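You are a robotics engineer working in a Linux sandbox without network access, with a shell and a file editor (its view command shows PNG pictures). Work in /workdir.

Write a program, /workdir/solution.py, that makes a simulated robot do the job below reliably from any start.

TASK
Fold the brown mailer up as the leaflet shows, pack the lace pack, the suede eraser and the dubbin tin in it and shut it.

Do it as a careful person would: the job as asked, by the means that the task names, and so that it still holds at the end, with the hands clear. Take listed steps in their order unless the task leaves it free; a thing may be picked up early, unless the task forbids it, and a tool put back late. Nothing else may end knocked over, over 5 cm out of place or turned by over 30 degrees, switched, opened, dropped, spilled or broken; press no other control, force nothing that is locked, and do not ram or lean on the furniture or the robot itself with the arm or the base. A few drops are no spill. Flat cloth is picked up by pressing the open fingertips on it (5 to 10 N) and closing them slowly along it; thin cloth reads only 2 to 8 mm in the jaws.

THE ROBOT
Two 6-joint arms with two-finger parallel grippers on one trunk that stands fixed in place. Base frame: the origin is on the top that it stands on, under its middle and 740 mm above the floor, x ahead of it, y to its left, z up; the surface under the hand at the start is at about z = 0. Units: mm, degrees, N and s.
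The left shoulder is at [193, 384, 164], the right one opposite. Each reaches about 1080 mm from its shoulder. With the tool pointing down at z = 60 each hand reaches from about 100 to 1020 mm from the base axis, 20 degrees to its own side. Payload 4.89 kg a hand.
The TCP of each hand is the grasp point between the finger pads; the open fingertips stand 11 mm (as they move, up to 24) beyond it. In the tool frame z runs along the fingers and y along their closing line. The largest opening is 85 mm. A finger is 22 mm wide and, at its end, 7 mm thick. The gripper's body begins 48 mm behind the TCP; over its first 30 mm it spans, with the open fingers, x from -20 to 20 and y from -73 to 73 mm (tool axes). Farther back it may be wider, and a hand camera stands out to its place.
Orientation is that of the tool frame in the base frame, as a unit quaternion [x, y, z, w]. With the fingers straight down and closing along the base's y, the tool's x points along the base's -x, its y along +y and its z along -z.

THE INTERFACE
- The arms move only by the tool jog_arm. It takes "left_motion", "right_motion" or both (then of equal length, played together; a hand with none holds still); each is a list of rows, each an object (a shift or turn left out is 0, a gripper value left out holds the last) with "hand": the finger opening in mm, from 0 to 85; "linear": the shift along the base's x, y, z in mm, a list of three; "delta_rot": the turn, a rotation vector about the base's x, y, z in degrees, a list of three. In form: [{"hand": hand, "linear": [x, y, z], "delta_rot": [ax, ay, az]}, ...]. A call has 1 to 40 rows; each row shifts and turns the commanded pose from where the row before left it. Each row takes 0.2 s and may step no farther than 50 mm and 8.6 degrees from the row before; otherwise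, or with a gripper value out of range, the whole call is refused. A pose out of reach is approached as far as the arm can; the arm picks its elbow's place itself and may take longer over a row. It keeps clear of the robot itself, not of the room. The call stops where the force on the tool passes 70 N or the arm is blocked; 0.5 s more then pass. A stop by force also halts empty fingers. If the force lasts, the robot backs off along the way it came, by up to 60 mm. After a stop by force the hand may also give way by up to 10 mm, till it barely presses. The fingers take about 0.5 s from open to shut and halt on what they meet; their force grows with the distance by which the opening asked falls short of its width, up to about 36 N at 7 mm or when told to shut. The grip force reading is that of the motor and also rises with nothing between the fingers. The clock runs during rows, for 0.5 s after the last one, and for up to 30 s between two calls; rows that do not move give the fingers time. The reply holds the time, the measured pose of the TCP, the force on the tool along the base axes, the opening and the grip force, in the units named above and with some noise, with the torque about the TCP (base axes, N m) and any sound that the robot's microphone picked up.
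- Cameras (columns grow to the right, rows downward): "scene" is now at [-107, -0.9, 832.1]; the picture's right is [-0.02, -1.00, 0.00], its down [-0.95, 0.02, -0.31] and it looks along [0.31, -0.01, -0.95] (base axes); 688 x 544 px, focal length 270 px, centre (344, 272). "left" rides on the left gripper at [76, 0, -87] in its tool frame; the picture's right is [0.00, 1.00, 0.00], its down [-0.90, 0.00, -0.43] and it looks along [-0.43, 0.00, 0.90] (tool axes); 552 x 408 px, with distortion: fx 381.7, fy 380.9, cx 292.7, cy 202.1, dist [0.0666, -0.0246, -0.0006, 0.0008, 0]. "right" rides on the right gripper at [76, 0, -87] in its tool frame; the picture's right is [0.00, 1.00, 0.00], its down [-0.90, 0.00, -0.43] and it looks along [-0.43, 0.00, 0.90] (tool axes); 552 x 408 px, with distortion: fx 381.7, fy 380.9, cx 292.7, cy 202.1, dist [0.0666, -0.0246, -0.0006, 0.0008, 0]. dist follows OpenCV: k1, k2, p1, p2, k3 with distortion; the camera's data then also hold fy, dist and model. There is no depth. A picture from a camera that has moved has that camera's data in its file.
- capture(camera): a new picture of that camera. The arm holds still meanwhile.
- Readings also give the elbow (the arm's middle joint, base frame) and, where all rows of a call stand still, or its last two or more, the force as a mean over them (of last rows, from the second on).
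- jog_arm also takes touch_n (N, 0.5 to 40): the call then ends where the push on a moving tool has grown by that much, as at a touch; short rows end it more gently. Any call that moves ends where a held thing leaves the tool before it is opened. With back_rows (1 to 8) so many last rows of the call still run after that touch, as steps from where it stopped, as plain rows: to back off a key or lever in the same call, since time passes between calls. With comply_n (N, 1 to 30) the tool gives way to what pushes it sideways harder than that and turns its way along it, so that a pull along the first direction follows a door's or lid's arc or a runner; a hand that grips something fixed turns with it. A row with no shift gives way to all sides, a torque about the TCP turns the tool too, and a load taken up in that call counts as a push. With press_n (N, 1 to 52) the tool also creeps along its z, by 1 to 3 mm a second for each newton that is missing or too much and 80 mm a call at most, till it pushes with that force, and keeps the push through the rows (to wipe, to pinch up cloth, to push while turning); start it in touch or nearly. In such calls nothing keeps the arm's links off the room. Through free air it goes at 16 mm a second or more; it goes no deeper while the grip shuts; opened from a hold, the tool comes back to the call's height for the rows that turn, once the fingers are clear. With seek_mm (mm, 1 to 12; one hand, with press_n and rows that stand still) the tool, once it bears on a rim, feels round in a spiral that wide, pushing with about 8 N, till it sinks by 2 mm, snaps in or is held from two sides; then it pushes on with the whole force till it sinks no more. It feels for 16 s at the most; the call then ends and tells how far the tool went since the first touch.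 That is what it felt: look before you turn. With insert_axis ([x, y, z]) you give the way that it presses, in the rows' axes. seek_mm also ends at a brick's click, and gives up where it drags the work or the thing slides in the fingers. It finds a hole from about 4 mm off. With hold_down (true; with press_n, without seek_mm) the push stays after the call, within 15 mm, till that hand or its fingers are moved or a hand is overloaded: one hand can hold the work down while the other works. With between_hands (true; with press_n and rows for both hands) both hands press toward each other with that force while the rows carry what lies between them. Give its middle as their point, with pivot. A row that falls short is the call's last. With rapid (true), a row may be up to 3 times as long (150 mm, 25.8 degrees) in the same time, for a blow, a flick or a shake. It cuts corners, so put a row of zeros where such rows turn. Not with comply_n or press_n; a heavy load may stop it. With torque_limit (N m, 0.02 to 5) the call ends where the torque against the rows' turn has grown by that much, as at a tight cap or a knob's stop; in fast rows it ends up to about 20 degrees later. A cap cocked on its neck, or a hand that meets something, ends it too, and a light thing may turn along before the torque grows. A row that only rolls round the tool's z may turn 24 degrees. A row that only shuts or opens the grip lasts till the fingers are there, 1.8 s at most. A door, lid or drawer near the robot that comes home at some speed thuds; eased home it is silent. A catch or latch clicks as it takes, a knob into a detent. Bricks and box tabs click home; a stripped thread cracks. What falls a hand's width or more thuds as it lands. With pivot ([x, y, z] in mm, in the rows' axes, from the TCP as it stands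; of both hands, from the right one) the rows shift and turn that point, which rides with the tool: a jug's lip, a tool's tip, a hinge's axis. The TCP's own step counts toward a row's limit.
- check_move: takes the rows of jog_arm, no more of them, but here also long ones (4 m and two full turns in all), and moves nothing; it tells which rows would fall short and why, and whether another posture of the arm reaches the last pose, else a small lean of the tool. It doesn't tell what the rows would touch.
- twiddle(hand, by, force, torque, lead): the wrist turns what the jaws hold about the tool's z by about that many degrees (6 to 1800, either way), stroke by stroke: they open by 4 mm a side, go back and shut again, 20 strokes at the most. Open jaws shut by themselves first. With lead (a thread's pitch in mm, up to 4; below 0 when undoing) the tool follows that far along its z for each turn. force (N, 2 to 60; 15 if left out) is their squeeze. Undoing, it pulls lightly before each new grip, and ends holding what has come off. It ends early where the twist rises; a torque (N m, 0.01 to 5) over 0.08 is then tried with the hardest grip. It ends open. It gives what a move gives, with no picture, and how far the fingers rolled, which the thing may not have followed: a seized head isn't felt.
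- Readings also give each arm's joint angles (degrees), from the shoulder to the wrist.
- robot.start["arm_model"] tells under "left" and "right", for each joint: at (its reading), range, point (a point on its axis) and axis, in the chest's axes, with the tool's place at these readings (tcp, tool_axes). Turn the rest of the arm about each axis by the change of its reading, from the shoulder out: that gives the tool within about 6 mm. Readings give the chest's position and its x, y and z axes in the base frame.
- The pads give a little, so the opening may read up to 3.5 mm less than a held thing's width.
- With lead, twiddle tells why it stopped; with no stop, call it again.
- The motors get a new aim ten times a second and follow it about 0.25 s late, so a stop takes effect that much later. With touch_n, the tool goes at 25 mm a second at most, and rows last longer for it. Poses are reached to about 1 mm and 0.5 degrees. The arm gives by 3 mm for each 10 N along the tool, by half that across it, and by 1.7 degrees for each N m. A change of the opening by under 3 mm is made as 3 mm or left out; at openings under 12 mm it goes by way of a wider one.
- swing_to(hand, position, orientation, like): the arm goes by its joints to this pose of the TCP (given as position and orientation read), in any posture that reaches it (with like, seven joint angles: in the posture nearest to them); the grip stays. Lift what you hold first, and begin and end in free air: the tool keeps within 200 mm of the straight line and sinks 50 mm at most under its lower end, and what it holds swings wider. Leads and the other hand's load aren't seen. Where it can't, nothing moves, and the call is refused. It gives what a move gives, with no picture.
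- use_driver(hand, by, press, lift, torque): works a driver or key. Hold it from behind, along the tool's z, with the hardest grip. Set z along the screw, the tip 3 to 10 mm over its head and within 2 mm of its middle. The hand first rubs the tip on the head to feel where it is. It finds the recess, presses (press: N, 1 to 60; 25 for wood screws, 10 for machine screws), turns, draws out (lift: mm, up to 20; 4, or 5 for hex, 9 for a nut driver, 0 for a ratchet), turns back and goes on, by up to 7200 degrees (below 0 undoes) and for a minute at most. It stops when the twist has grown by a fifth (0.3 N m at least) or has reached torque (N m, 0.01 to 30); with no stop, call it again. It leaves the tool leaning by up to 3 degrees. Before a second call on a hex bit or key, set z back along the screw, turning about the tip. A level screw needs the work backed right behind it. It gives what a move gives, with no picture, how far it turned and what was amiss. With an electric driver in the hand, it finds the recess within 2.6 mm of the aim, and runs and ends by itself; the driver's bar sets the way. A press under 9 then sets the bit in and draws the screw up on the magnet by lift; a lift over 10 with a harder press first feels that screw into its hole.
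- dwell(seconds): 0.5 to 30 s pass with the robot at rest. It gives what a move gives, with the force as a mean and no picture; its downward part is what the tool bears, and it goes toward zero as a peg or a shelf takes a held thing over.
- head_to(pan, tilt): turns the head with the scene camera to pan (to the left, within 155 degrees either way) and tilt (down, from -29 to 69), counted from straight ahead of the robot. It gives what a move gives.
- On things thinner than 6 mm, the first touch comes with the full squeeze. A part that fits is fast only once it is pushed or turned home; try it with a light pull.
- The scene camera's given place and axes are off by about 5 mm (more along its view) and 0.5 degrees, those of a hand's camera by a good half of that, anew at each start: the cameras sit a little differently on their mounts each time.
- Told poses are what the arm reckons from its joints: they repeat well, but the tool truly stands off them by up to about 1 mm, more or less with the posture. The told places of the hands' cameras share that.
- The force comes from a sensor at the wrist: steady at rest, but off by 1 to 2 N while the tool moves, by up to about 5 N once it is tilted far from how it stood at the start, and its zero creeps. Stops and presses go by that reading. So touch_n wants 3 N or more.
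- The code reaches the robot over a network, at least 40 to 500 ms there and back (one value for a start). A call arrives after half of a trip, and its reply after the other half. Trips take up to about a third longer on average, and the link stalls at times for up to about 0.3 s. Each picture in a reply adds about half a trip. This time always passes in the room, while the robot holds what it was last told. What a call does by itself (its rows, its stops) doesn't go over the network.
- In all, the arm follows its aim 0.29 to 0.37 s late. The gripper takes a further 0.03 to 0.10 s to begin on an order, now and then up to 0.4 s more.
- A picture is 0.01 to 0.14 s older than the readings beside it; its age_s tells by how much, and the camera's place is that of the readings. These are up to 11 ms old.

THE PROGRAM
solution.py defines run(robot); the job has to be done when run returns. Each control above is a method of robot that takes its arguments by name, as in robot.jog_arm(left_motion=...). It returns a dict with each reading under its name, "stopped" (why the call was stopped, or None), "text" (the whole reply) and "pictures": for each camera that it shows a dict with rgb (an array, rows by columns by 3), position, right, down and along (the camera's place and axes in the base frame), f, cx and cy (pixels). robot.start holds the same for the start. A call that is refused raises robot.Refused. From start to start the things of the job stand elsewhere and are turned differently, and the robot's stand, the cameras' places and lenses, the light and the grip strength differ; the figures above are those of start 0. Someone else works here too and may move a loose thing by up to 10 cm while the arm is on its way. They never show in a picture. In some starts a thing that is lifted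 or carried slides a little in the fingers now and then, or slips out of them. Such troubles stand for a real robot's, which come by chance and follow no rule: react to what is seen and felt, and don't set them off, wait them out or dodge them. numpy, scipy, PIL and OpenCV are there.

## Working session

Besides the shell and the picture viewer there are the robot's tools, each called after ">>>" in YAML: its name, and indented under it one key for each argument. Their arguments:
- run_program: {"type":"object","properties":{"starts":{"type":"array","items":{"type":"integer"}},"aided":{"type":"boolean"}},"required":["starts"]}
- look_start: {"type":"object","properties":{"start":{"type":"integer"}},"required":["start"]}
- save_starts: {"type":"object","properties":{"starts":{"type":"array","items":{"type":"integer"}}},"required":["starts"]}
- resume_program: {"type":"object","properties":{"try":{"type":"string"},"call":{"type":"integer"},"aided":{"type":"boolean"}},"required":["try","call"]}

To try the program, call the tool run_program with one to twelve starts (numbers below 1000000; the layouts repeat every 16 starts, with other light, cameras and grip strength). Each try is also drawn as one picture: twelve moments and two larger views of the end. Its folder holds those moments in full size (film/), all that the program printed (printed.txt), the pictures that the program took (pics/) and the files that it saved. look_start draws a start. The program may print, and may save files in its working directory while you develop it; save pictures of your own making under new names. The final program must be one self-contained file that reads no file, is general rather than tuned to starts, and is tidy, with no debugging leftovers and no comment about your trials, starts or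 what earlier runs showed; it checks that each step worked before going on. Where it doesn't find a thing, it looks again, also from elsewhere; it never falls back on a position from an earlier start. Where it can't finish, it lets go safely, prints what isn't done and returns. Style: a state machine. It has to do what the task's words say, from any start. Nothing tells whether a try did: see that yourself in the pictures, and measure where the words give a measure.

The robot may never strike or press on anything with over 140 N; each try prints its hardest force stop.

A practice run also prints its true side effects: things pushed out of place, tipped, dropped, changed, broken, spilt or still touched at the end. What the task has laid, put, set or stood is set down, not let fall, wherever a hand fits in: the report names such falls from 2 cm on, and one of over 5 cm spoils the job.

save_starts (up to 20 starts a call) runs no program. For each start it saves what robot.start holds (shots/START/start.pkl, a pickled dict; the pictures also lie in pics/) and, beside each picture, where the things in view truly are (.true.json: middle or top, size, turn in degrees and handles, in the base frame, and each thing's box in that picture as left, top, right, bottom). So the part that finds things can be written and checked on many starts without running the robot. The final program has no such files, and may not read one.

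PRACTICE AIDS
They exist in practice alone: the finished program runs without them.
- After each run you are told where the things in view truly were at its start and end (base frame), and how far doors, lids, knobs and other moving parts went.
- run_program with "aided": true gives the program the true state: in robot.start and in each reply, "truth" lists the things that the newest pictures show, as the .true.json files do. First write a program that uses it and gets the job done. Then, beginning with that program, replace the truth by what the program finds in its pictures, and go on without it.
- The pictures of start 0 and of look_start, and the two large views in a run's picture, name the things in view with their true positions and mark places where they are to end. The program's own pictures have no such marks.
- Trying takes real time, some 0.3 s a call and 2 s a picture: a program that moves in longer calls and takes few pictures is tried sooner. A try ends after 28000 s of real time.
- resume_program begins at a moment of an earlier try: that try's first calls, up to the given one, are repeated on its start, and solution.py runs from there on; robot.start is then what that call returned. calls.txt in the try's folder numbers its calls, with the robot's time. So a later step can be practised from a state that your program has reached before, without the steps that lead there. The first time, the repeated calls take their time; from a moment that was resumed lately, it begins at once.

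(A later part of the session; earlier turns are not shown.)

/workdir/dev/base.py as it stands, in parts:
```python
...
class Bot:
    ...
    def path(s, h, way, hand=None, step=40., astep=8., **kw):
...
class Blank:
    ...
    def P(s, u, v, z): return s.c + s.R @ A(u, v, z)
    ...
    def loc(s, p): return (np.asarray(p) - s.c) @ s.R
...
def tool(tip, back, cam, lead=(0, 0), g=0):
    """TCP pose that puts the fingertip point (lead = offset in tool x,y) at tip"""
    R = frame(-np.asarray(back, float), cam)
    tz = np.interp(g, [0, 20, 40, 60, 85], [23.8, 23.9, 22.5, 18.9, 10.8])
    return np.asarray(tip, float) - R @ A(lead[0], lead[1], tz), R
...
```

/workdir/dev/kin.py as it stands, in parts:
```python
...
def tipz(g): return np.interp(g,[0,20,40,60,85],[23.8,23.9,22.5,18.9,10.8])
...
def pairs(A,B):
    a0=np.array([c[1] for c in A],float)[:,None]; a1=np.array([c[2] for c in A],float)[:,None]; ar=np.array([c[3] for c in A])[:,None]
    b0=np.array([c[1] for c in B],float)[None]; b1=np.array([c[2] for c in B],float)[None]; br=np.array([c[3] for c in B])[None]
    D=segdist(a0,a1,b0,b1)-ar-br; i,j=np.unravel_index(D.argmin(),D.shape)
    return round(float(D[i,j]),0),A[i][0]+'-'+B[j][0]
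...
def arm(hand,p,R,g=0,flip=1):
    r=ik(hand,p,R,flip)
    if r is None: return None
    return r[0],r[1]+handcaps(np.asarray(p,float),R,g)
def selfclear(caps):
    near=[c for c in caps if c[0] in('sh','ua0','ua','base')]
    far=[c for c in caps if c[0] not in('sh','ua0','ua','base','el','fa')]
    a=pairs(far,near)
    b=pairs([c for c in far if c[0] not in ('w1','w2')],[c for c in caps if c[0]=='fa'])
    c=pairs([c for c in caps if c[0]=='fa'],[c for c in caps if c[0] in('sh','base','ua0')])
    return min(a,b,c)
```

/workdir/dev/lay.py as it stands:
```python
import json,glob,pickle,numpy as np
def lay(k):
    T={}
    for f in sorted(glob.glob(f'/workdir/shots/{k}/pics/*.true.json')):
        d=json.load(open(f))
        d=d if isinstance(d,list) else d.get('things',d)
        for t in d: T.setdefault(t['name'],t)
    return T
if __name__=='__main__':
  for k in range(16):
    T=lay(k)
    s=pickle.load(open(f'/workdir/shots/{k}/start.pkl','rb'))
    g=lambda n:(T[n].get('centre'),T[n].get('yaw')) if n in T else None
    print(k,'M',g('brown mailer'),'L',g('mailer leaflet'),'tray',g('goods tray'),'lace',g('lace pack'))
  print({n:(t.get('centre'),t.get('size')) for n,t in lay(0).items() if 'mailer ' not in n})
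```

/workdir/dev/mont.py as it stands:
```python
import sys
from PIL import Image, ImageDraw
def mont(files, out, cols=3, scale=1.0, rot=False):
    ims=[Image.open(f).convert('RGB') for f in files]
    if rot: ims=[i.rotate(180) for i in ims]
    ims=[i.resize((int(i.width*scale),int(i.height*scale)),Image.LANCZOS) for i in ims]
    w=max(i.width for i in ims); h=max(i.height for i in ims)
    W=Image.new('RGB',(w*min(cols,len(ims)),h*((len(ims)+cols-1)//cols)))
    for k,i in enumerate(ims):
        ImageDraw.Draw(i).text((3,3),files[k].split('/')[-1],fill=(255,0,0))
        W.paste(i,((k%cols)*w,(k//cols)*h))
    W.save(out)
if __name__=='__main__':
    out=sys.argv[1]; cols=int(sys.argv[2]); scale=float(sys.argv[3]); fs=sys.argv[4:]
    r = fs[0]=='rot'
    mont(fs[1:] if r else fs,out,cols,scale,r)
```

```bash
cd /workdir
cat > dev/geo.py <<'E'
import numpy as np
from scipy.spatial.transform import Rotation as Rot
import kin
A=lambda *v: np.array(v,float)
EAR=[(0,3),(43,3),(47,7),(47,61),(24,74.5),(0,74.5)]
WING=[(0,3),(20,7),(37,16),(52,29),(65.5,45),(65.5,70),(0,96)]
FLAP=[(0,-72.5),(46,-72.5),(58,-69),(65.5,-61),(68.5,-50),(68.5,50),(65.5,61),(58,69),(46,72.5),(0,72.5)]
def rect(l,w,w2=None): w2=w2 or w; return [(0,-w),(l,-w2),(l,w2),(0,w)]
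def panels(a):
    """name -> (origin, e1 (away from hinge), e2 (along hinge), n (inner face), polygon)"""
    g=lambda k: np.radians(a.get(k,0.)); P={}
    def add(name,o,d,e,n,poly):
        t=g(name); d,n=np.cos(t)*d+np.sin(t)*n,np.cos(t)*n-np.sin(t)*d
        P[name]=(o,d,e,n,np.array(poly,float)); return o,d,e,n
    U,V,Z=np.eye(3); c=1.6*Z
    add('floor',c-88*U,U,V,Z,rect(176,51.5))
    for w,s in (('B',1),('F',-1)):
        o,d,e,n=add(w,c+s*51.5*V,s*V,U,Z,rect(75.5,85))
        for q,t in (('L',-1),('R',1)): add(q+w+'E',o+t*85*U,t*U,d,n,EAR)
        if w=='B':
            o,d,e,n=add('lid',o+75.5*d,d,U,n,rect(99.5,77.5))
            for q,t in (('L',-1),('R',1)): add(q+'W',o+t*77.5*U,t*U,d,n,WING)
            add('flap',o+99.5*d,d,U,n,FLAP)
    for q,t in (('L',-1),('R',1)):
        o,d,e,n=add(q+'O',c+t*88*U,t*U,V,Z,rect(76,53.5))
        o,d,e,n=add(q+'T',o+76*d,d,V,n,rect(6.5,49))
        add(q+'I',o+6.5*d,d,V,n,rect(74,49,46.5))
    return P
def pdist(pan,X):
    o,d,e,n,poly=pan; r=X-o; q=np.stack([r@d,r@e],-1); h=np.abs(r@n)
    a=poly; b=np.roll(poly,-1,0); ab=b-a
    w=q[:,None]-a[None]; t=np.clip((w*ab).sum(-1)/(ab*ab).sum(-1),0,1)
    D=np.linalg.norm(w-t[...,None]*ab,axis=-1).min(1)
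    cr=ab[None,:,0]*w[...,1]-ab[None,:,1]*w[...,0]
    D[(cr>=0).all(1)|(cr<=0).all(1)]=0
    return np.where(D>0,np.hypot(D,np.maximum(h-1.6,0)),h-1.6)
def boxpts(x,y,z,st=6):
    ax=[np.linspace(a,b,max(2,int(np.ceil(abs(b-a)/st))+1)) for a,b in (x,y,z)]
    G=np.stack(np.meshgrid(*ax,indexing='ij'),-1); m=np.ones(G.shape[:3],bool); m[1:-1,1:-1,1:-1]=0
    return G[m]
_c={}
def grip(g):
    g=round(g)
    if g in _c: return _c[g]
    w=g/2; tz=kin.tipz(g); parts={}
    f=[];k=[]
    ky=np.interp(g,[0,40,85],[63,72,75]); kz=np.interp(g,[0,40,85],[-62,-70,-80])
    for s in (1,-1):
        f+=[boxpts((-11,11),(s*w,s*(w+7)),(tz-37,tz),4),boxpts((-9,9),(s*(w+7),s*(w+12.5)),(tz-37,tz-7),5)]
        for t in np.linspace(0,1,7):
            y=(1-t)*(w+25)+t*ky; z=(1-t)*(tz-42)+t*kz
            k.append(boxpts((-17,17),(s*(y-20),s*y),(z-4,z+2),9))
        k.append(boxpts((-19.5,19.5),(s*w,s*(w+20)),(tz-50,tz-38),7))
    parts['fin']=np.vstack(f); parts['link']=np.vstack(k)
    parts['palm']=boxpts((-20,20),(-45,45),(-100,-48),10)
    t=np.radians(np.arange(0,360,15))
    parts['body']=np.vstack([np.stack([r*np.cos(t),r*np.sin(t),z+0*t],-1) for z,r in [(-80,30),(-90,36)]+[(z,39) for z in range(-100,-285,-12)]])
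    parts['cam']=np.vstack([boxpts((72,100),(-22,22),(-115,-80),8),boxpts((38,80),(-12,12),(-125,-108),10)])
    parts['lamp']=boxpts((-56,-38),(-16,16),(-120,-82),7)
    names=np.concatenate([[n]*len(p) for n,p in parts.items()])
    _c[g]=(np.vstack(list(parts.values())),names); return _c[g]
def clear(p,R,g,ang,skip=(),tipskip=(),tipr=14):
    """min clearance of the gripper (pose in the box frame) to each panel"""
    X0,names=grip(g); X=p+X0@R.T; out=[]; tz=kin.tipz(g)
    for n,pan in panels(ang).items():
        if n in skip: continue
        D=pdist(pan,X)
        if n in tipskip: D=np.where(X0[:,2]>tz-tipr,99,D)
        i=D.argmin(); out.append((round(float(D[i]),1),n,str(names[i])))
    m=names!='fin'; i=X[m,2].argmin(); out.append((round(float(X[m,2][i]),1),'table',str(names[m][i])))
    return sorted(out)
def leaflet(c,yaw):
    a=np.radians(yaw); U=A(np.cos(a),np.sin(a),0); V=A(-np.sin(a),np.cos(a),0); t=np.radians(54)
    d=np.cos(t)*V+np.sin(t)*A(0,0,1); L=265/np.sin(t)
    return (A(c[0],c[1],133)-d*L/2,d,U,np.cross(U,d),np.array(rect(L,210),float))
LAY=[((152,-126),-92,(542,-4),-85),((160,-94),-93,(609,-25),-91),((153,-85),-69,(582,-55),-81),((162,-84),-58,(558,-74),-95),((137,-126),-79,(600,-42),-95),((149,-125),-92,(586,-92),-86),((167,-70),-126,(570,-106),-105),((109,-130),-95,(600,-126),-92),((174,-50),-82,(603,-7),-97),((150,-106),-107,(566,18),-85),((101,-147),-99,(597,-6),-84),((130,-126),-83,(532,-146),-90),((170,-10),-122,(597,-64),-84),((145,-105),-70,(546,-118),-82),((147,-128),-128,(569,-101),-93),((165,-76),-104,(562,-31),-86)]
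LEAF=[leaflet(l[2],l[3]) for l in LAY]
def armcheck(hand,p,R,g=0,leaves=LEAF):
    r=kin.arm(hand,p,R,g)
    if r is None: return None
    q,caps=r
    X=np.vstack([p+grip(g)[0][::3]@R.T]); lf=min(pdist(l,X).min() for l in leaves)
    for k,a,b,rad in caps:
        if k in('w1','w2','w3','fa'):
            Y=a+np.linspace(0,1,6)[:,None]*(b-a); lf=min(lf,min(pdist(l,Y).min() for l in leaves)-rad)
    low=min(min(a[2],b[2])-rad for k,a,b,rad in caps if k in('w1','w2','w3','fa'))
    return dict(q=q.round(),self=kin.selfclear(caps),post=kin.pairs([c for c in caps if c[0] not in('sh','base')],kin.POST),leaf=round(float(lf)),low=round(low),caps=caps)
if __name__=='__main__':
    for k,l in enumerate(LEAF):
        print(k,(l[0]+210*l[2]).round(),(l[0]-210*l[2]).round())
E
cd dev && python3 geo.py
```

```text
0 [ 464. -222.    0.] [428. 197.   0.]
1 [ 509. -233.    0.] [516. 187.   0.]
2 [ 520. -277.    0.] [454. 137.   0.]
3 [ 444. -275.    0.] [480. 144.   0.]
4 [ 486. -243.    0.] [522. 176.   0.]
5 [ 505. -308.    0.] [475. 111.   0.]
6 [ 423. -284.    0.] [531. 122.   0.]
7 [ 496. -333.    0.] [511.  87.   0.]
8 [ 482. -204.    0.] [533. 213.   0.]
9 [ 488. -200.    0.] [452. 219.   0.]
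10 [ 523. -225.    0.] [479. 193.   0.]
11 [ 436. -356.    0.] [436.  64.   0.]
12 [ 523. -283.    0.] [479. 135.   0.]
13 [ 480. -339.    0.] [421.  77.   0.]
14 [ 462. -306.    0.] [484. 114.   0.]
15 [ 481. -247.    0.] [451. 172.   0.]
```

```bash
cd /workdir/dev && cat > t1.py <<'E'
from base import *
import geo,kin
def test(k,H,hu,hv,tilt,camy,ltilt,g=85,verbose=False):
    c,yaw,_,_=geo.LAY[k]; B=Blank(c,yaw); Lh='left' if H=='right' else 'right'; s=-1 if Lh=='left' else 1
    t=np.radians(tilt)
    p,R=tool(B.P(-s*hu,hv,3.2),B.D(0,-np.sin(t),np.cos(t)),camy*B.V,g=g)
    h=geo.armcheck(H,p,R,g,[geo.LEAF[k]])
    if h is None: return None
    w=dict(el=h['q'][2],q7=h['q'][5],hs=h['self'][0],hp=h['post'][0],aa=999,ls=999,lp=999,ll=999,hc=999,lel=0)
    for ph in (0,30,60,80,98):
        a=np.radians(ph); e=np.radians(ltilt)
        q,Q=tool(B.P(s*70,52+215*np.cos(a),215*np.sin(a)),B.D(s*np.sin(e),0,np.cos(e)),s*B.U,lead=(-11,0))
        l=geo.armcheck(Lh,q,Q,0,[geo.LEAF[k]])
        w['aa']=min(w['aa'],kin.pairs(h['caps'],l['caps'])[0]); w['ls']=min(w['ls'],l['self'][0]); w['lp']=min(w['lp'],l['post'][0]); w['ll']=min(w['ll'],l['leaf']); w['lel']=max(w['lel'],l['q'][2])
    w['hc']=geo.clear(B.loc(p),B.R.T@R,g,dict(B=91,lid=11),skip=('floor','LO','RO','F'))[0]
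    return w
for H,hu,hv,tilt,cy in (('right',20,-35,5,-1),('left',20,-35,5,-1)):
    print(H)
    for k in range(16): print(k,test(k,H,hu,hv,tilt,cy,12))
E
python3 t1.py | sed 's/np.float64//g'
```

```text
right
0 {'el': (157.0), 'q7': (56.0), 'hs': 45.0, 'hp': 73.0, 'aa': 66.0, 'ls': 83.0, 'lp': 124.0, 'll': 12, 'hc': (15.4, 'RFE', 'fin'), 'lel': (118.0)}
1 {'el': (152.0), 'q7': (60.0), 'hs': 75.0, 'hp': 50.0, 'aa': 66.0, 'ls': 83.0, 'lp': 132.0, 'll': 57, 'hc': (15.4, 'RFE', 'fin'), 'lel': (121.0)}
2 {'el': (154.0), 'q7': (33.0), 'hs': 63.0, 'hp': 48.0, 'aa': 66.0, 'ls': 83.0, 'lp': 88.0, 'll': 69, 'hc': (15.4, 'RFE', 'fin'), 'lel': (138.0)}
3 {'el': (154.0), 'q7': (18.0), 'hs': 60.0, 'hp': 59.0, 'aa': 66.0, 'ls': 83.0, 'lp': 84.0, 'll': 112, 'hc': (15.4, 'RFE', 'fin'), 'lel': (146.0)}
4 {'el': (159.0), 'q7': (43.0), 'hs': 32.0, 'hp': 67.0, 'aa': 66.0, 'ls': 83.0, 'lp': 92.0, 'll': 98, 'hc': (15.4, 'RFE', 'fin'), 'lel': (127.0)}
5 {'el': (157.0), 'q7': (57.0), 'hs': 46.0, 'hp': 70.0, 'aa': 66.0, 'ls': 83.0, 'lp': 121.0, 'll': 44, 'hc': (15.4, 'RFE', 'fin'), 'lel': (118.0)}
6 {'el': (143.0), 'q7': (97.0), 'hs': 84.0, 'hp': -19.0, 'aa': 66.0, 'ls': 82.0, 'lp': 184.0, 'll': 5, 'hc': (15.4, 'RFE', 'fin'), 'lel': (114.0)}
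7 {'el': (157.0), 'q7': (68.0), 'hs': 43.0, 'hp': 51.0, 'aa': 66.0, 'ls': 83.0, 'lp': 89.0, 'll': 90, 'hc': (15.4, 'RFE', 'fin'), 'lel': (118.0)}
8 {'el': (147.0), 'q7': (49.0), 'hs': 84.0, 'hp': 40.0, 'aa': 66.0, 'ls': 82.0, 'lp': 133.0, 'll': 69, 'hc': (15.4, 'RFE', 'fin'), 'lel': (128.0)}
9 {'el': (152.0), 'q7': (76.0), 'hs': 77.0, 'hp': 31.0, 'aa': 66.0, 'ls': 82.0, 'lp': 146.0, 'll': 27, 'hc': (15.4, 'RFE', 'fin'), 'lel': (117.0)}
10 {'el': (159.0), 'q7': (72.0), 'hs': 33.0, 'hp': 60.0, 'aa': 66.0, 'ls': 83.0, 'lp': 93.0, 'll': 94, 'hc': (15.4, 'RFE', 'fin'), 'lel': (116.0)}
11 {'el': (158.0), 'q7': (49.0), 'hs': 35.0, 'hp': 62.0, 'aa': 66.0, 'ls': 83.0, 'lp': 90.0, 'll': 37, 'hc': (15.4, 'RFE', 'fin'), 'lel': (124.0)}
12 {'el': (134.0), 'q7': (97.0), 'hs': 84.0, 'hp': -1.0, 'aa': 66.0, 'ls': 82.0, 'lp': 189.0, 'll': 25, 'hc': (15.4, 'RFE', 'fin'), 'lel': (122.0)}
13 {'el': (157.0), 'q7': (33.0), 'hs': 45.0, 'hp': 58.0, 'aa': 66.0, 'ls': 83.0, 'lp': 84.0, 'll': 41, 'hc': (15.4, 'RFE', 'fin'), 'lel': (136.0)}
14 {'el': (151.0), 'q7': (97.0), 'hs': 78.0, 'hp': 18.0, 'aa': 66.0, 'ls': 83.0, 'lp': 166.0, 'll': 25, 'hc': (15.4, 'RFE', 'fin'), 'lel': (108.0)}
15 {'el': (147.0), 'q7': (73.0), 'hs': 84.0, 'hp': 17.0, 'aa': 66.0, 'ls': 82.0, 'lp': 157.0, 'll': 5, 'hc': (15.4, 'RFE', 'fin'), 'lel': (120.0)}
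left
0 {'el': (119.0), 'q7': (69.0), 'hs': 84.0, 'hp': 25.0, 'aa': 50.0, 'ls': 82.0, 'lp': 181.0, 'll': 34, 'hc': (15.4, 'LFE', 'fin'), 'lel': (141.0)}
1 {'el': (124.0), 'q7': (66.0), 'hs': 84.0, 'hp': 18.0, 'aa': 66.0, 'ls': 82.0, 'lp': 181.0, 'll': 64, 'hc': (15.4, 'LFE', 'fin'), 'lel': (138.0)}
2 {'el': (121.0), 'q7': (92.0), 'hs': 84.0, 'hp': 17.0, 'aa': 66.0, 'ls': 82.0, 'lp': 188.0, 'll': 31, 'hc': (15.4, 'LFE', 'fin'), 'lel': (132.0)}
3 {'el': (120.0), 'q7': (102.0), 'hs': 84.0, 'hp': 22.0, 'aa': 66.0, 'ls': 82.0, 'lp': 189.0, 'll': 4, 'hc': (15.4, 'LFE', 'fin'), 'lel': (129.0)}
4 {'el': (117.0), 'q7': (85.0), 'hs': 84.0, 'hp': 12.0, 'aa': 57.0, 'ls': 82.0, 'lp': 181.0, 'll': 50, 'hc': (15.4, 'LFE', 'fin'), 'lel': (135.0)}
5 {'el': (119.0), 'q7': (70.0), 'hs': 84.0, 'hp': 23.0, 'aa': 50.0, 'ls': 82.0, 'lp': 181.0, 'll': 64, 'hc': (15.4, 'LFE', 'fin'), 'lel': (141.0)}
6 {'el': (132.0), 'q7': (27.0), 'hs': 84.0, 'hp': -1.0, 'aa': 66.0, 'ls': 26.0, 'lp': 140.0, 'll': 74, 'hc': (15.4, 'LFE', 'fin'), 'lel': (160.0)}
7 {'el': (119.0), 'q7': (71.0), 'hs': 84.0, 'hp': -6.0, 'aa': 37.0, 'ls': 53.0, 'lp': 181.0, 'll': 100, 'hc': (15.4, 'LFE', 'fin'), 'lel': (149.0)}
8 {'el': (129.0), 'q7': (74.0), 'hs': 84.0, 'hp': 3.0, 'aa': 66.0, 'ls': 82.0, 'lp': 184.0, 'll': 23, 'hc': (15.4, 'LFE', 'fin'), 'lel': (132.0)}
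9 {'el': (124.0), 'q7': (52.0), 'hs': 84.0, 'hp': 3.0, 'aa': 66.0, 'ls': 82.0, 'lp': 175.0, 'll': 107, 'hc': (15.4, 'LFE', 'fin'), 'lel': (150.0)}
10 {'el': (117.0), 'q7': (68.0), 'hs': 84.0, 'hp': -11.0, 'aa': 26.0, 'ls': 10.0, 'lp': 169.0, 'll': 146, 'hc': (15.4, 'LFE', 'fin'), 'lel': (153.0)}
11 {'el': (117.0), 'q7': (81.0), 'hs': 84.0, 'hp': 7.0, 'aa': 48.0, 'ls': 81.0, 'lp': 181.0, 'll': 14, 'hc': (15.4, 'LFE', 'fin'), 'lel': (138.0)}
12 {'el': (140.0), 'q7': (27.0), 'hs': 84.0, 'hp': 36.0, 'aa': 66.0, 'ls': 68.0, 'lp': 111.0, 'll': 138, 'hc': (15.4, 'LFE', 'fin'), 'lel': (153.0)}
13 {'el': (118.0), 'q7': (93.0), 'hs': 84.0, 'hp': 18.0, 'aa': 66.0, 'ls': 82.0, 'lp': 185.0, 'll': 4, 'hc': (15.4, 'LFE', 'fin'), 'lel': (133.0)}
14 {'el': (123.0), 'q7': (30.0), 'hs': 84.0, 'hp': -2.0, 'aa': 66.0, 'ls': -3.0, 'lp': 61.0, 'll': 146, 'hc': (15.4, 'LFE', 'fin'), 'lel': (165.0)}
15 {'el': (128.0), 'q7': (52.0), 'hs': 84.0, 'hp': -16.0, 'aa': 66.0, 'ls': 82.0, 'lp': 181.0, 'll': 59, 'hc': (15.4, 'LFE', 'fin'), 'lel': (144.0)}
```

```bash
cd /workdir/dev && cat > t2.py <<'E'
from base import *
import geo,kin,itertools
LC={}
def lifter(k):
    if k not in LC:
        c,yaw,_,_=geo.LAY[k]; B=Blank(c,yaw); a=np.radians(98); e=np.radians(12)
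        LC[k]=kin.arm('left',*tool(B.P(-70,52+215*np.cos(a),215*np.sin(a)),B.D(-np.sin(e),0,np.cos(e)),-B.U,lead=(-11,0)))[1][4:]
    return LC[k]
res=[]
for hu,hv,az,tilt,g in itertools.product((-35,-20,0,20),(-35,-20,-5),(-90,-70,-50,-30,-110),(-5,0,5,10),(85,60)):
    d=A(np.cos(np.radians(az)),np.sin(np.radians(az)),0); t=np.radians(tilt)
    back=np.sin(t)*d+np.cos(t)*A(0,0,1)
    p,R=tool(A(hu,hv,3.2),back,d,g=g)
    f=[p+R@A(0,s*(g/2+4),kin.tipz(g)) for s in (1,-1)]
    if max(abs(x[0]) for x in f)>78 or max(abs(x[1]) for x in f)>44: continue
    hc=geo.clear(p,R,g,dict(B=91,lid=11),skip=('floor','LO','RO','F','LFE','RFE'))[0][0]
    if hc<3: continue
    el=0;hp=999;aa=999
    for k in range(16):
        c,yaw,_,_=geo.LAY[k]; B=Blank(c,yaw)
        q,caps=kin.arm('right',B.P(*p),B.R@R,g)
        el=max(el,q[2]); hp=min(hp,kin.pairs(caps[2:9]+caps[10:],kin.POST)[0]); aa=min(aa,kin.pairs(caps[4:],lifter(k))[0])
    res.append((min((158-el)*6,hp,aa-10),hu,hv,az,tilt,g,round(el,1),hp,aa,hc))
for r in sorted(res)[::-1][:15]: print(*r)
E
time python3 t2.py
```

```text
8.0 -20 -5 -70 10 85 156.3 8.0 41.0 3.8
8.0 -35 -5 -70 10 60 153.6 8.0 27.0 3.4
7.0 20 -5 -110 10 60 156.2 7.0 48.0 3.4
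6.2558392523933435 20 -5 -110 10 85 157.0 12.0 49.0 3.8
6.0 0 -5 -90 10 85 156.6 6.0 46.0 7.2
5.0 0 -5 -110 10 85 154.1 5.0 30.0 3.8
4.0 -20 -5 -70 10 60 155.8 4.0 41.0 3.4
3.0 -20 -5 -90 10 85 153.7 3.0 27.0 7.2
2.0 -35 -20 -50 5 60 153.3 2.0 23.0 9.5
1.0 20 -20 -110 10 85 157.1 1.0 53.0 18.4
1.0 20 -20 -110 5 60 157.2 1.0 54.0 7.1
1.0 0 -5 -90 10 60 156.0 1.0 46.0 6.9
1.0 -35 -20 -70 5 60 152.1 1.0 17.0 7.1
0.45826898794626914 20 -20 -110 5 85 157.9 4.0 55.0 8.2
0.0 0 -5 -110 10 60 153.4 0.0 29.0 3.4
real	0m4.357s
user	0m4.195s
sys	0m0.357s
```

```bash
cd /workdir/dev && cat > t3.py <<'E'
from base import *
import geo,kin,itertools
def lean(az,t):
    a,t=np.radians([az,t]); return A(np.cos(a)*np.sin(t),np.sin(a)*np.sin(t),np.cos(t))
def az(a): return lean(a,90)
def show(tag,h,B,tip,back,cam,ang,g=0,lead=(0,0),**kw):
    p,R=tool(A(*tip),back,cam,lead=lead,g=g)
    r=geo.armcheck(h,B.P(*p),B.R@R,g)
    c=geo.clear(p,R,g,ang,**kw)[:2]
    print(tag,h,'el',r['q'][2],'q6',r['q'][4],'q7',r['q'][5],'self',r['self'],'post',r['post'],'leaf',r['leaf'],'low',r['low'],c) if r else print(tag,'no ik')
if __name__=='__main__':
  for x0 in (260,280,300):
    B=Blank((x0,-85),-90); print(x0)
    up=dict(B=90,F=90)
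    show('RBE start','right',B,(122,66,12),lean(0,42),az(0),up,skip=('RO',))
    show('RBE start','right',B,(122,66,12),lean(45,33),az(45),up,skip=('RO',))
    show('RBE start','right',B,(122,66,12),lean(90,25),az(90),up,skip=('RO',))
    show('RFE start','right',B,(122,-66,12),lean(90,0),az(-90),up,skip=('RO',))
    show('RFE start','right',B,(122,-66,12),lean(-90,12),az(-90),up,skip=('RO',))
    show('hold','right',B,(160,20,3.2),lean(90,8),az(90),up,g=60,skip=('RO','RT','RI'))
    show('Flift','left',B,(-30,-128,0.5),lean(90,0),az(-90),dict(B=90),lead=(-11,0),skip=('F',))
    show('Flift','left',B,(30,-128,0.5),lean(90,0),az(-90),dict(B=90),lead=(-11,0),skip=('F',))
    show('Flift','left',B,(30,-128,0.5),lean(90,0),az(180),dict(B=90),lead=(0,7),skip=('F',))
    show('ROlift','right',B,(150,-54,0.5),lean(90,0),az(-90),dict(B=90,F=90,RFE=90,RBE=90),lead=(-11,0),skip=('RO',))
    show('ROlift','right',B,(150,54,0.5),lean(90,0),az(90),dict(B=90,F=90,RFE=90,RBE=90),lead=(-11,0),skip=('RO',))
    show('ROlift','right',B,(150,54,0.5),lean(90,15),az(90),dict(B=90,F=90,RFE=90,RBE=90),lead=(-11,0),skip=('RO',))
E
python3 t3.py | sed 's/np.float64//g'
```

```text
260
RBE start right el 158.0 q6 52.0 q7 -119.0 self (38.0, 'w2-ua') post (206.0, 'ua0-brk') leaf 63 low 125 [(0.4, 'RBE', 'fin'), (8.2, 'RW', 'lamp')]
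RBE start right el 138.0 q6 69.0 q7 -144.0 self (80.0, 'w3-fa') post (184.0, 'ua0-brk') leaf 10 low 145 [(1.4, 'RBE', 'fin'), (9.1, 'RW', 'lamp')]
RBE start right el 130.0 q6 85.0 q7 -170.0 self (84.0, 'w3-fa') post (181.0, 'ua0-post') leaf 17 low 159 [(2.9, 'RBE', 'fin'), (6.9, 'RW', 'lamp')]
RFE start right el 158.0 q6 90.0 q7 26.0 self (40.0, 'w2-ua') post (171.0, 'cam-brk') leaf 215 low 178 [(-0.1, 'RFE', 'link'), (0.9, 'F', 'link')]
RFE start right el 163.0 q6 97.0 q7 33.0 self (5.0, 'w2-ua') post (160.0, 'cam-post') leaf 229 low 173 [(1.7, 'RFE', 'link'), (7.6, 'F', 'link')]
hold right el 150.0 q6 89.0 q7 -171.0 self (84.0, 'w3-fa') post (181.0, 'ua0-post') leaf 80 low 162 [(-1.5, 'RW', 'body'), (0.8, 'RBE', 'palm')]
Flift left el 126.0 q6 90.0 q7 66.0 self (84.0, 'w3-fa') post (6.0, 'cam-brk') leaf 278 low 166 [(38.5, 'table', 'link'), (42.9, 'LFE', 'fin')]
Flift left el 116.0 q6 90.0 q7 69.0 self (84.0, 'w3-fa') post (49.0, 'w2-pole') leaf 278 low 166 [(38.5, 'table', 'link'), (42.9, 'RFE', 'fin')]
Flift left el 116.0 q6 90.0 q7 -21.0 self (84.0, 'w3-fa') post (46.0, 'cam-brk') leaf 260 low 166 [(38.5, 'table', 'link'), (44.0, 'RFE', 'fin')]
ROlift right el 162.0 q6 90.0 q7 18.0 self (15.0, 'w2-ua') post (184.0, 'ua0-post') leaf 203 low 166 [(6.8, 'RFE', 'link'), (7.7, 'F', 'link')]
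ROlift right el 149.0 q6 90.0 q7 -170.0 self (84.0, 'w3-fa') post (181.0, 'ua0-post') leaf 67 low 166 [(-0.1, 'RW', 'body'), (6.8, 'RBE', 'link')]
ROlift right el 139.0 q6 88.0 q7 -172.0 self (85.0, 'w3-fa') post (181.0, 'ua0-post') leaf 29 low 156 [(-1.2, 'RW', 'lamp'), (8.6, 'RT', 'fin')]
280
RBE start right el 155.0 q6 51.0 q7 -117.0 self (55.0, 'w2-ua') post (203.0, 'ua0-brk') leaf 47 low 125 [(0.4, 'RBE', 'fin'), (8.2, 'RW', 'lamp')]
RBE start right el 135.0 q6 69.0 q7 -143.0 self (80.0, 'w3-fa') post (184.0, 'ua0-brk') leaf -1 low 145 [(1.4, 'RBE', 'fin'), (9.1, 'RW', 'lamp')]
RBE start right el 127.0 q6 85.0 q7 -170.0 self (84.0, 'w3-fa') post (181.0, 'ua0-post') leaf 1 low 159 [(2.9, 'RBE', 'fin'), (6.9, 'RW', 'lamp')]
RFE start right el 156.0 q6 90.0 q7 23.0 self (48.0, 'w2-ua') post (179.0, 'cam-brk') leaf 199 low 178 [(-0.1, 'RFE', 'link'), (0.9, 'F', 'link')]
RFE start right el 162.0 q6 96.0 q7 30.0 self (10.0, 'w2-ua') post (169.0, 'cam-post') leaf 209 low 173 [(1.7, 'RFE', 'link'), (7.6, 'F', 'link')]
hold right el 148.0 q6 89.0 q7 -172.0 self (84.0, 'w3-fa') post (181.0, 'ua0-post') leaf 64 low 162 [(-1.5, 'RW', 'body'), (0.8, 'RBE', 'palm')]
Flift left el 125.0 q6 90.0 q7 64.0 self (84.0, 'w3-fa') post (10.0, 'cam-brk') leaf 260 low 166 [(38.5, 'table', 'link'), (42.9, 'LFE', 'fin')]
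Flift left el 116.0 q6 90.0 q7 67.0 self (84.0, 'w3-fa') post (64.0, 'w2-pole') leaf 260 low 166 [(38.5, 'table', 'link'), (42.9, 'RFE', 'fin')]
Flift left el 115.0 q6 90.0 q7 -23.0 self (84.0, 'w3-fa') post (65.0, 'cam-brk') leaf 241 low 166 [(38.5, 'table', 'link'), (44.0, 'RFE', 'fin')]
ROlift right el 160.0 q6 90.0 q7 16.0 self (24.0, 'w2-ua') post (183.0, 'ua0-post') leaf 186 low 166 [(6.8, 'RFE', 'link'), (7.7, 'F', 'link')]
ROlift right el 147.0 q6 90.0 q7 -170.0 self (84.0, 'w3-fa') post (181.0, 'ua0-post') leaf 52 low 166 [(-0.1, 'RW', 'body'), (6.8, 'RBE', 'link')]
ROlift right el 137.0 q6 88.0 q7 -172.0 self (85.0, 'w3-fa') post (181.0, 'ua0-post') leaf 13 low 156 [(-1.2, 'RW', 'lamp'), (8.6, 'RT', 'fin')]
300
RBE start right el 153.0 q6 51.0 q7 -115.0 self (71.0, 'w2-ua') post (201.0, 'ua0-brk') leaf 32 low 125 [(0.4, 'RBE', 'fin'), (8.2, 'RW', 'lamp')]
RBE start right el 132.0 q6 69.0 q7 -143.0 self (80.0, 'w3-fa') post (184.0, 'ua0-brk') leaf -1 low 145 [(1.4, 'RBE', 'fin'), (9.1, 'RW', 'lamp')]
RBE start right el 124.0 q6 86.0 q7 -171.0 self (84.0, 'w3-fa') post (181.0, 'ua0-post') leaf -1 low 159 [(2.9, 'RBE', 'fin'), (6.9, 'RW', 'lamp')]
RFE start right el 155.0 q6 90.0 q7 22.0 self (58.0, 'w2-ua') post (187.0, 'ua0-post') leaf 183 low 178 [(-0.1, 'RFE', 'link'), (0.9, 'F', 'link')]
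RFE start right el 161.0 q6 96.0 q7 27.0 self (18.0, 'w2-ua') post (177.0, 'cam-brk') leaf 190 low 173 [(1.7, 'RFE', 'link'), (7.6, 'F', 'link')]
hold right el 145.0 q6 89.0 q7 -172.0 self (84.0, 'w3-fa') post (181.0, 'ua0-post') leaf 48 low 162 [(-1.5, 'RW', 'body'), (0.8, 'RBE', 'palm')]
Flift left el 125.0 q6 90.0 q7 62.0 self (84.0, 'w3-fa') post (20.0, 'cam-brk') leaf 241 low 166 [(38.5, 'table', 'link'), (42.9, 'LFE', 'fin')]
Flift left el 115.0 q6 90.0 q7 65.0 self (84.0, 'w3-fa') post (73.0, 'cam-brk') leaf 241 low 166 [(38.5, 'table', 'link'), (42.9, 'RFE', 'fin')]
Flift left el 115.0 q6 90.0 q7 -25.0 self (84.0, 'w3-fa') post (83.0, 'w2-pole') leaf 222 low 166 [(38.5, 'table', 'link'), (44.0, 'RFE', 'fin')]
ROlift right el 159.0 q6 90.0 q7 15.0 self (34.0, 'w2-ua') post (182.0, 'ua0-post') leaf 170 low 166 [(6.8, 'RFE', 'link'), (7.7, 'F', 'link')]
ROlift right el 144.0 q6 90.0 q7 -171.0 self (84.0, 'w3-fa') post (181.0, 'ua0-post') leaf 36 low 166 [(-0.1, 'RW', 'body'), (6.8, 'RBE', 'link')]
ROlift right el 134.0 q6 88.0 q7 -173.0 self (85.0, 'w3-fa') post (181.0, 'ua0-post') leaf -1 low 156 [(-1.2, 'RW', 'lamp'), (8.6, 'RT', 'fin')]
```

```bash
cd /workdir && python3 - <<'E'
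import sys; sys.path.insert(0,'dev')
from lay import lay
for k in range(16):
    T=lay(k)
    print(k,{n:(t.get('centre')[:2],t.get('size'),t.get('yaw')) if 'shirt' not in n else (t.get('centre'),t.get('corners',t.keys() if k==0 else '')) for n,t in T.items() if 'mailer' not in n and n not in('door','lace pack','suede eraser')})
E
python3 dev/mont.py tmp/a.png 4 0.55 $(for k in 1 2 3 4 6 8 9 11 12 13 14 15; do echo shots/$k/pics/000_scene.png; done)
```

```text
0 {'dubbin tin': ([64.0, 267.0], [54.0, 54.0, 17.0], -87.0), 'orange t-shirt': ([351.0, 300.0, 30.0], [[258.0, 395.0, 15.0], [341.0, 194.0, 13.0], [464.0, 263.0, 6.0], [352.0, 400.0, 9.0]])}
1 {'dubbin tin': ([67.0, 243.0], [54.0, 54.0, 17.0], -82.0), 'door lever': ([664.0, 661.0], None, None), 'orange t-shirt': ([351.0, 300.0, 30.0], [[258.0, 395.0, 15.0], [341.0, 194.0, 13.0], [464.0, 263.0, 6.0], [352.0, 400.0, 9.0]])}
2 {'dubbin tin': ([65.0, 246.0], [54.0, 54.0, 17.0], -94.0), 'door lever': ([664.0, 661.0], None, None), 'orange t-shirt': ([351.0, 300.0, 30.0], [[258.0, 395.0, 15.0], [341.0, 194.0, 13.0], [464.0, 263.0, 6.0], [352.0, 400.0, 9.0]])}
3 {'dubbin tin': ([31.0, 265.0], [54.0, 54.0, 17.0], -99.0), 'orange t-shirt': ([351.0, 300.0, 30.0], [[258.0, 395.0, 15.0], [341.0, 194.0, 13.0], [464.0, 263.0, 6.0], [352.0, 400.0, 9.0]])}
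4 {'dubbin tin': ([69.0, 255.0], [54.0, 54.0, 17.0], -89.0), 'orange t-shirt': ([351.0, 300.0, 30.0], [[258.0, 395.0, 15.0], [341.0, 194.0, 13.0], [464.0, 263.0, 6.0], [352.0, 400.0, 9.0]])}
5 {'dubbin tin': ([65.0, 233.0], [54.0, 54.0, 17.0], -82.0), 'orange t-shirt': ([351.0, 300.0, 30.0], [[258.0, 395.0, 15.0], [341.0, 194.0, 13.0], [464.0, 263.0, 6.0], [352.0, 400.0, 9.0]])}
6 {'dubbin tin': ([50.0, 241.0], [54.0, 54.0, 17.0], -84.0), 'orange t-shirt': ([351.0, 300.0, 30.0], [[258.0, 395.0, 15.0], [341.0, 194.0, 13.0], [464.0, 264.0, 6.0], [351.0, 400.0, 9.0]])}
7 {'dubbin tin': ([37.0, 280.0], [54.0, 54.0, 17.0], -88.0), 'orange t-shirt': ([351.0, 300.0, 30.0], [[258.0, 395.0, 15.0], [341.0, 194.0, 13.0], [464.0, 263.0, 6.0], [352.0, 400.0, 9.0]])}
8 {'dubbin tin': ([24.0, 279.0], [54.0, 54.0, 17.0], -89.0), 'orange t-shirt': ([351.0, 300.0, 30.0], [[258.0, 395.0, 15.0], [341.0, 194.0, 13.0], [464.0, 263.0, 6.0], [352.0, 400.0, 9.0]])}
9 {'dubbin tin': ([39.0, 229.0], [54.0, 54.0, 17.0], -76.0), 'orange t-shirt': ([351.0, 300.0, 30.0], [[258.0, 395.0, 15.0], [341.0, 194.0, 13.0], [464.0, 263.0, 6.0], [352.0, 400.0, 9.0]])}
10 {'dubbin tin': ([41.0, 264.0], [54.0, 54.0, 17.0], -95.0), 'door lever': ([664.0, 661.0], None, None), 'orange t-shirt': ([351.0, 300.0, 30.0], [[258.0, 395.0, 15.0], [341.0, 194.0, 13.0], [464.0, 263.0, 6.0], [352.0, 400.0, 9.0]])}
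11 {'dubbin tin': ([36.0, 274.0], [54.0, 54.0, 17.0], -104.0), 'door lever': ([664.0, 661.0], None, None), 'orange t-shirt': ([351.0, 300.0, 30.0], [[258.0, 395.0, 15.0], [341.0, 194.0, 13.0], [464.0, 263.0, 6.0], [352.0, 400.0, 9.0]])}
12 {'dubbin tin': ([40.0, 268.0], [54.0, 54.0, 17.0], -85.0), 'door lever': ([664.0, 661.0], None, None), 'orange t-shirt': ([351.0, 300.0, 30.0], [[258.0, 395.0, 15.0], [341.0, 194.0, 13.0], [464.0, 263.0, 6.0], [352.0, 400.0, 9.0]])}
13 {'dubbin tin': ([72.0, 233.0], [54.0, 54.0, 17.0], -84.0), 'door lever': ([664.0, 661.0], None, None), 'orange t-shirt': ([351.0, 300.0, 30.0], [[258.0, 395.0, 15.0], [341.0, 194.0, 13.0], [464.0, 263.0, 6.0], [352.0, 400.0, 9.0]])}
14 {'dubbin tin': ([65.0, 243.0], [54.0, 54.0, 17.0], -90.0), 'orange t-shirt': ([351.0, 300.0, 30.0], [[258.0, 395.0, 15.0], [341.0, 194.0, 13.0], [464.0, 263.0, 6.0], [352.0, 400.0, 9.0]])}
15 {'dubbin tin': ([59.0, 262.0], [54.0, 54.0, 17.0], -86.0), 'orange t-shirt': ([351.0, 300.0, 30.0], [[258.0, 395.0, 15.0], [341.0, 194.0, 13.0], [464.0, 263.0, 6.0], [352.0, 400.0, 9.0]])}
```

View /workdir/tmp/a.png

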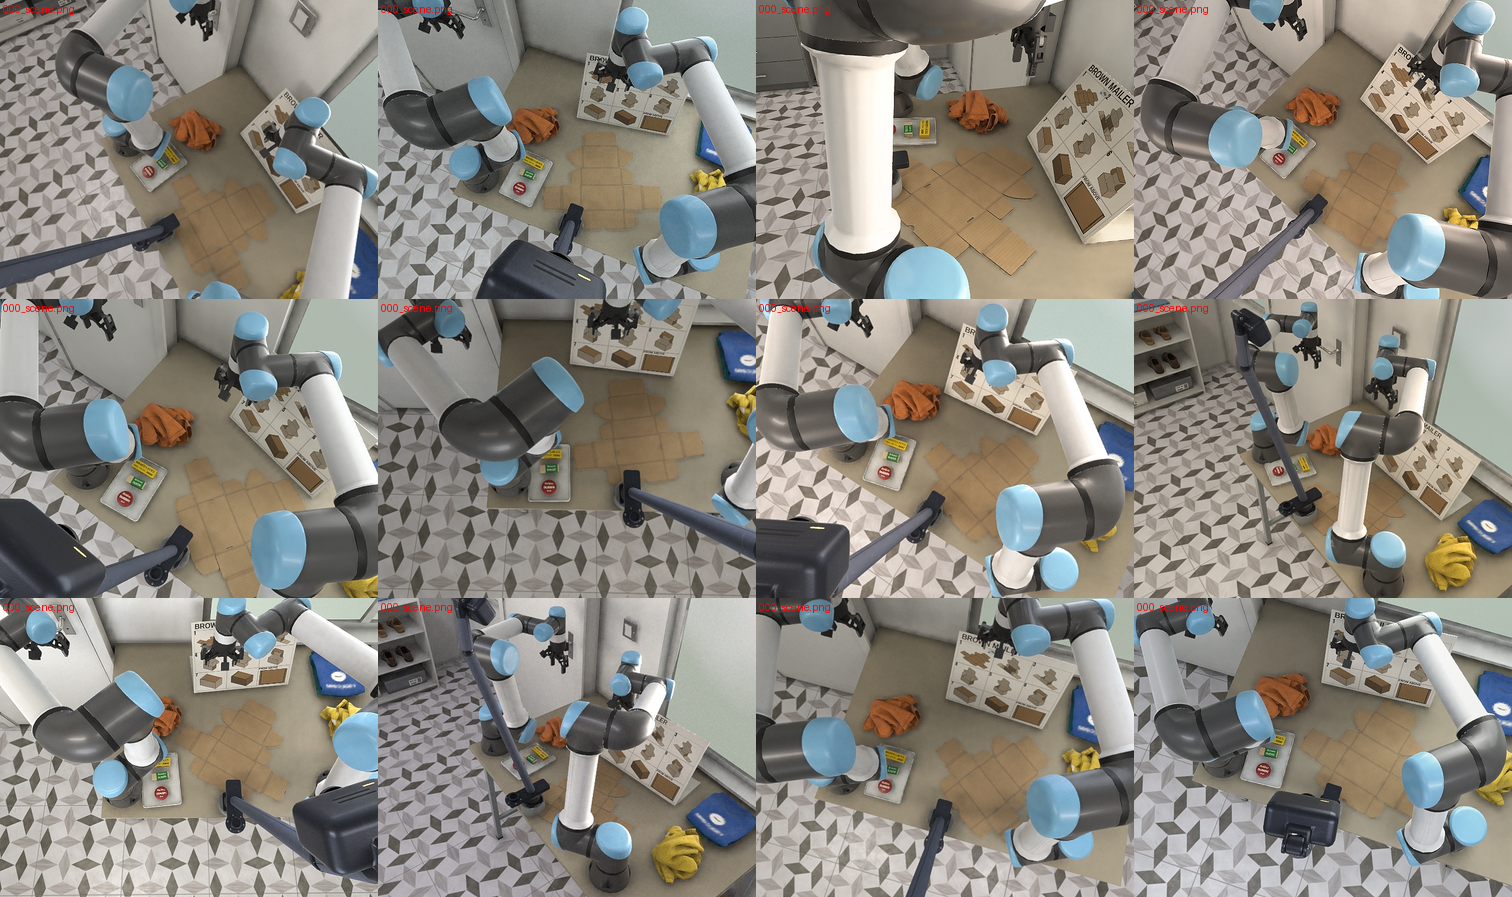

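```bash
cd /workdir
cat > dev/m1_core.py <<'E'
"""Fold the mailer, pack the three goods and shut the lid."""
from collections import namedtuple

import cv2
import numpy as np
from scipy.optimize import least_squares
from scipy.spatial.transform import Rotation

X, Y, Z = np.eye(3)
LEFT, RIGHT = -1, 1


class Failed(Exception):
    """A step did not work and cannot be mended."""


# ---------------------------------------------------------------- poses

def vec(*values):
    return np.array(values, float)


def unit(v):
    return v / np.linalg.norm(v)


def cosd(degrees):
    return np.cos(np.radians(degrees))


def sind(degrees):
    return np.sin(np.radians(degrees))


def bearing(azimuth, tilt=90):
    """Unit vector that leans from the vertical by tilt toward an azimuth."""
    return vec(cosd(azimuth) * sind(tilt), sind(azimuth) * sind(tilt), cosd(tilt))


def fingertip(opening):
    """How far the fingertips stand beyond the TCP."""
    return np.interp(opening, [0, 20, 40, 60, 85], [23.8, 23.9, 22.5, 18.9, 10.8])


class Pose(namedtuple('Pose', 'point axes offset opening')):
    """A point of the tool (offset, in tool axes) at a place, with the jaws' opening."""

    @property
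    def tcp(self):
        return self.point - self.axes @ self.offset

    def shifted(self, shift):
        return self._replace(point=self.point + shift)

    def at_height(self, z):
        return self.shifted((z - self.point[2]) * Z)


class Frame:
    """A frame on the table; side LEFT mirrors it, so one stroke serves both sides."""

    def __init__(self, x, y, yaw, z=0.0, side=RIGHT):
        self.x, self.y, self.yaw, self.z = x, y, yaw, z
        self.origin = vec(x, y, z)
        self.axes = np.column_stack([side * bearing(yaw), bearing(yaw + 90), Z])

    def mirrored(self, side):
        return Frame(self.x, self.y, self.yaw, self.z, side)

    def point(self, u, v, z):
        return self.origin + self.axes @ vec(u, v, z)

    def way(self, u, v, z):
        return self.axes @ vec(u, v, z)

    def local(self, point):
        return (point - self.origin) @ self.axes

    def tool(self, tip, camera, lean=(0, 0), lead=0.0, opening=0.0):
        """Fingertip at tip, wrist leaning (azimuth, tilt), camera toward an azimuth.

        lead moves the reference point along the tool's x, to an edge of the fingertip."""
        z = -self.axes @ bearing(*lean)
        x = self.axes @ bearing(camera)
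        x = unit(x - z * (x @ z))
        return Pose(self.point(*tip), np.column_stack([x, np.cross(z, x), z]),
                    vec(lead, 0, fingertip(opening)), opening)


BASE = Frame(0, 0, 0)


# ---------------------------------------------------------------- hands

class Hand:
    """One arm, moved along lists of poses."""

    def __init__(self, rig, name):
        self.rig, self.name = rig, name
        self.aim = self.measured()._replace(opening=rig.reading[name + '_opening'])

    def read(self, what):
        return np.array(self.rig.reading[f'{self.name}_{what}'], float)

    def measured(self, like=None):
        """The pose that the arm reports, referred to the same tool point as like."""
        axes = Rotation.from_quat(self.read('orientation')).as_matrix()
        offset, opening = (like.offset, like.opening) if like else (np.zeros(3), 0.0)
        return Pose(self.read('position') + axes @ offset, axes, offset, opening)

    def rows(self, poses, step, turn):
        rows, last = [], self.aim
        for pose in poses:
            start = last.tcp + last.axes @ pose.offset
            spin = Rotation.from_matrix(pose.axes @ last.axes.T).as_rotvec(degrees=True)
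            count = int(max(np.linalg.norm(pose.point - start) / step, np.linalg.norm(spin) / turn)) + 1
            tcp = last.tcp
            for share in np.arange(1, count + 1) / count:
                axes = Rotation.from_rotvec(spin * share, degrees=True).as_matrix() @ last.axes
                reached = start + share * (pose.point - start) - axes @ pose.offset
                opening = last.opening + share * (pose.opening - last.opening)
                rows.append({'linear': (reached - tcp).tolist(), 'delta_rot': (spin / count).tolist(),
                             'hand': float(np.clip(opening, 0, 85))})
                tcp = reached
            last = pose
        return rows

    def jog(self, rows, **options):
        self.rig.reading = self.rig.robot.jog_arm(**{self.name + '_motion': rows}, **options)
        return self.rig.reading['stopped']

    def move(self, *poses, step=40.0, turn=8.0):
        """Follow the poses, step mm a row."""
        rows = self.rows(poses, step, turn)
        for first in range(0, len(rows), 40):
            stopped = self.jog(rows[first:first + 40])
            if stopped:
                self.aim = self.measured(poses[-1])
                raise Failed(f'the {self.name} arm was stopped: {stopped}')
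        self.aim = poses[-1]

    def fly(self, *poses, step=40.0):
        """Move to a pose in free air and check that the arm got there."""
        for _ in range(3):
            self.move(*poses, step=step)
            goal, self.aim = poses[-1], self.measured(poses[-1])
            if np.linalg.norm(self.aim.point - goal.point) < 1.2:
                return
            poses = [goal]
        if np.linalg.norm(self.aim.point - goal.point) > 4:
            raise Failed(f'the {self.name} arm cannot reach {goal.point.round()}')

    def feel(self, pose, force=3.0, step=1.0):
        """Move toward the pose till the tool touches; the point reached, or None."""
        touched = self.jog(self.rows([pose], step, 8.0)[:40], touch_n=force)
        self.aim = self.measured(pose)
        return self.aim.point if touched else None

    def press(self, force):
        """Bear down on what the fingertips touch, and keep the push."""
        self.jog([{}] * 6, press_n=force, hold_down=True)
        self.aim = self.measured(self.aim)
E
cat > dev/d_rig.py <<'E'


class Counter:
    def __init__(s, robot): s.r, s.n, s.start, s.Refused = robot, 0, robot.start, robot.Refused
    def __getattr__(s, k):
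        f = getattr(s.r, k)
        def g(**kw):
            s.n += 1; return f(**kw)
        return g


def truth(rep):
    return {t['name'].replace('brown mailer ', ''): t for t in rep.get('truth') or []}


def angles(rep):
    T = truth(rep); s = ''
    if 'brown mailer' in T: t = T['brown mailer']; s = f"M{t['centre']} y{t['yaw']} t{t['tilt']} | "
    return s + ' '.join(f"{''.join(w[0] for w in n.split()).upper()}={t['now']:.0f}" for n, t in sorted(T.items()) if 'now' in t and 'door' not in n and abs(t['now']) > .7)


class Rig:
    def __init__(s, robot):
        s.robot = Counter(robot); s.reading = robot.start
        if 'left_position' not in s.reading: s.reading = s.robot.dwell(seconds=0.5)
        s.left, s.right = Hand(s, 'left'), Hand(s, 'right'); s.box = BASE

    def log(s, tag, hand=None, dw=0):
        if dw: s.reading = s.robot.dwell(seconds=dw)
        f = ('F', hand.read('wrist_force') @ s.box.axes) if hand else ()
        print(f'[{s.robot.n}]', tag, *f, angles(s.reading))

    def cap(s, c='scene'):
        r = s.robot.capture(camera=c); s.reading = dict(s.reading, truth=r.get('truth')); return r['pictures'][c]

    def true_box(s):
        t = truth(s.reading)['brown mailer']; s.box = Frame(t['centre'][0], t['centre'][1], t['yaw']); return s.box


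np.set_printoptions(precision=1, suppress=True)
E
cat > dev/e1.py <<'E'
def run(robot):
    r = Rig(robot); L, R = r.left, r.right
    B = r.box = Frame(153, -126, -92.2); M = B.mirrored(LEFT)
    hold = B.tool((-10, -15, 3.2), -90, (-90, 12), opening=85)
    R.fly(R.aim._replace(opening=85).at_height(320), hold.at_height(250), hold.at_height(20))
    print(R.feel(hold.at_height(-3), 4)); R.press(45); r.log('held', R)
    v0 = 262
    P = lambda u, v, z: M.tool((u, v, z), 0, (0, 8), lead=-11)
    L.fly(BASE.tool((330, 400, 280), 180), P(85, v0, 250), P(85, v0, 10))
    t = L.feel(P(85, v0, -6)); print(t)
    z0 = t[2] + 11 * 2 * sind(8)
    L.move(P(85, v0, z0 + .3))
    u0 = M.local(L.feel(P(62, v0, z0 + .3), step=.7))[0]; print(u0)
    r.cap(); r.log('edge', L)
E
cat dev/m1_core.py dev/d_rig.py dev/e1.py > solution.py
```

```text
(no output)
```

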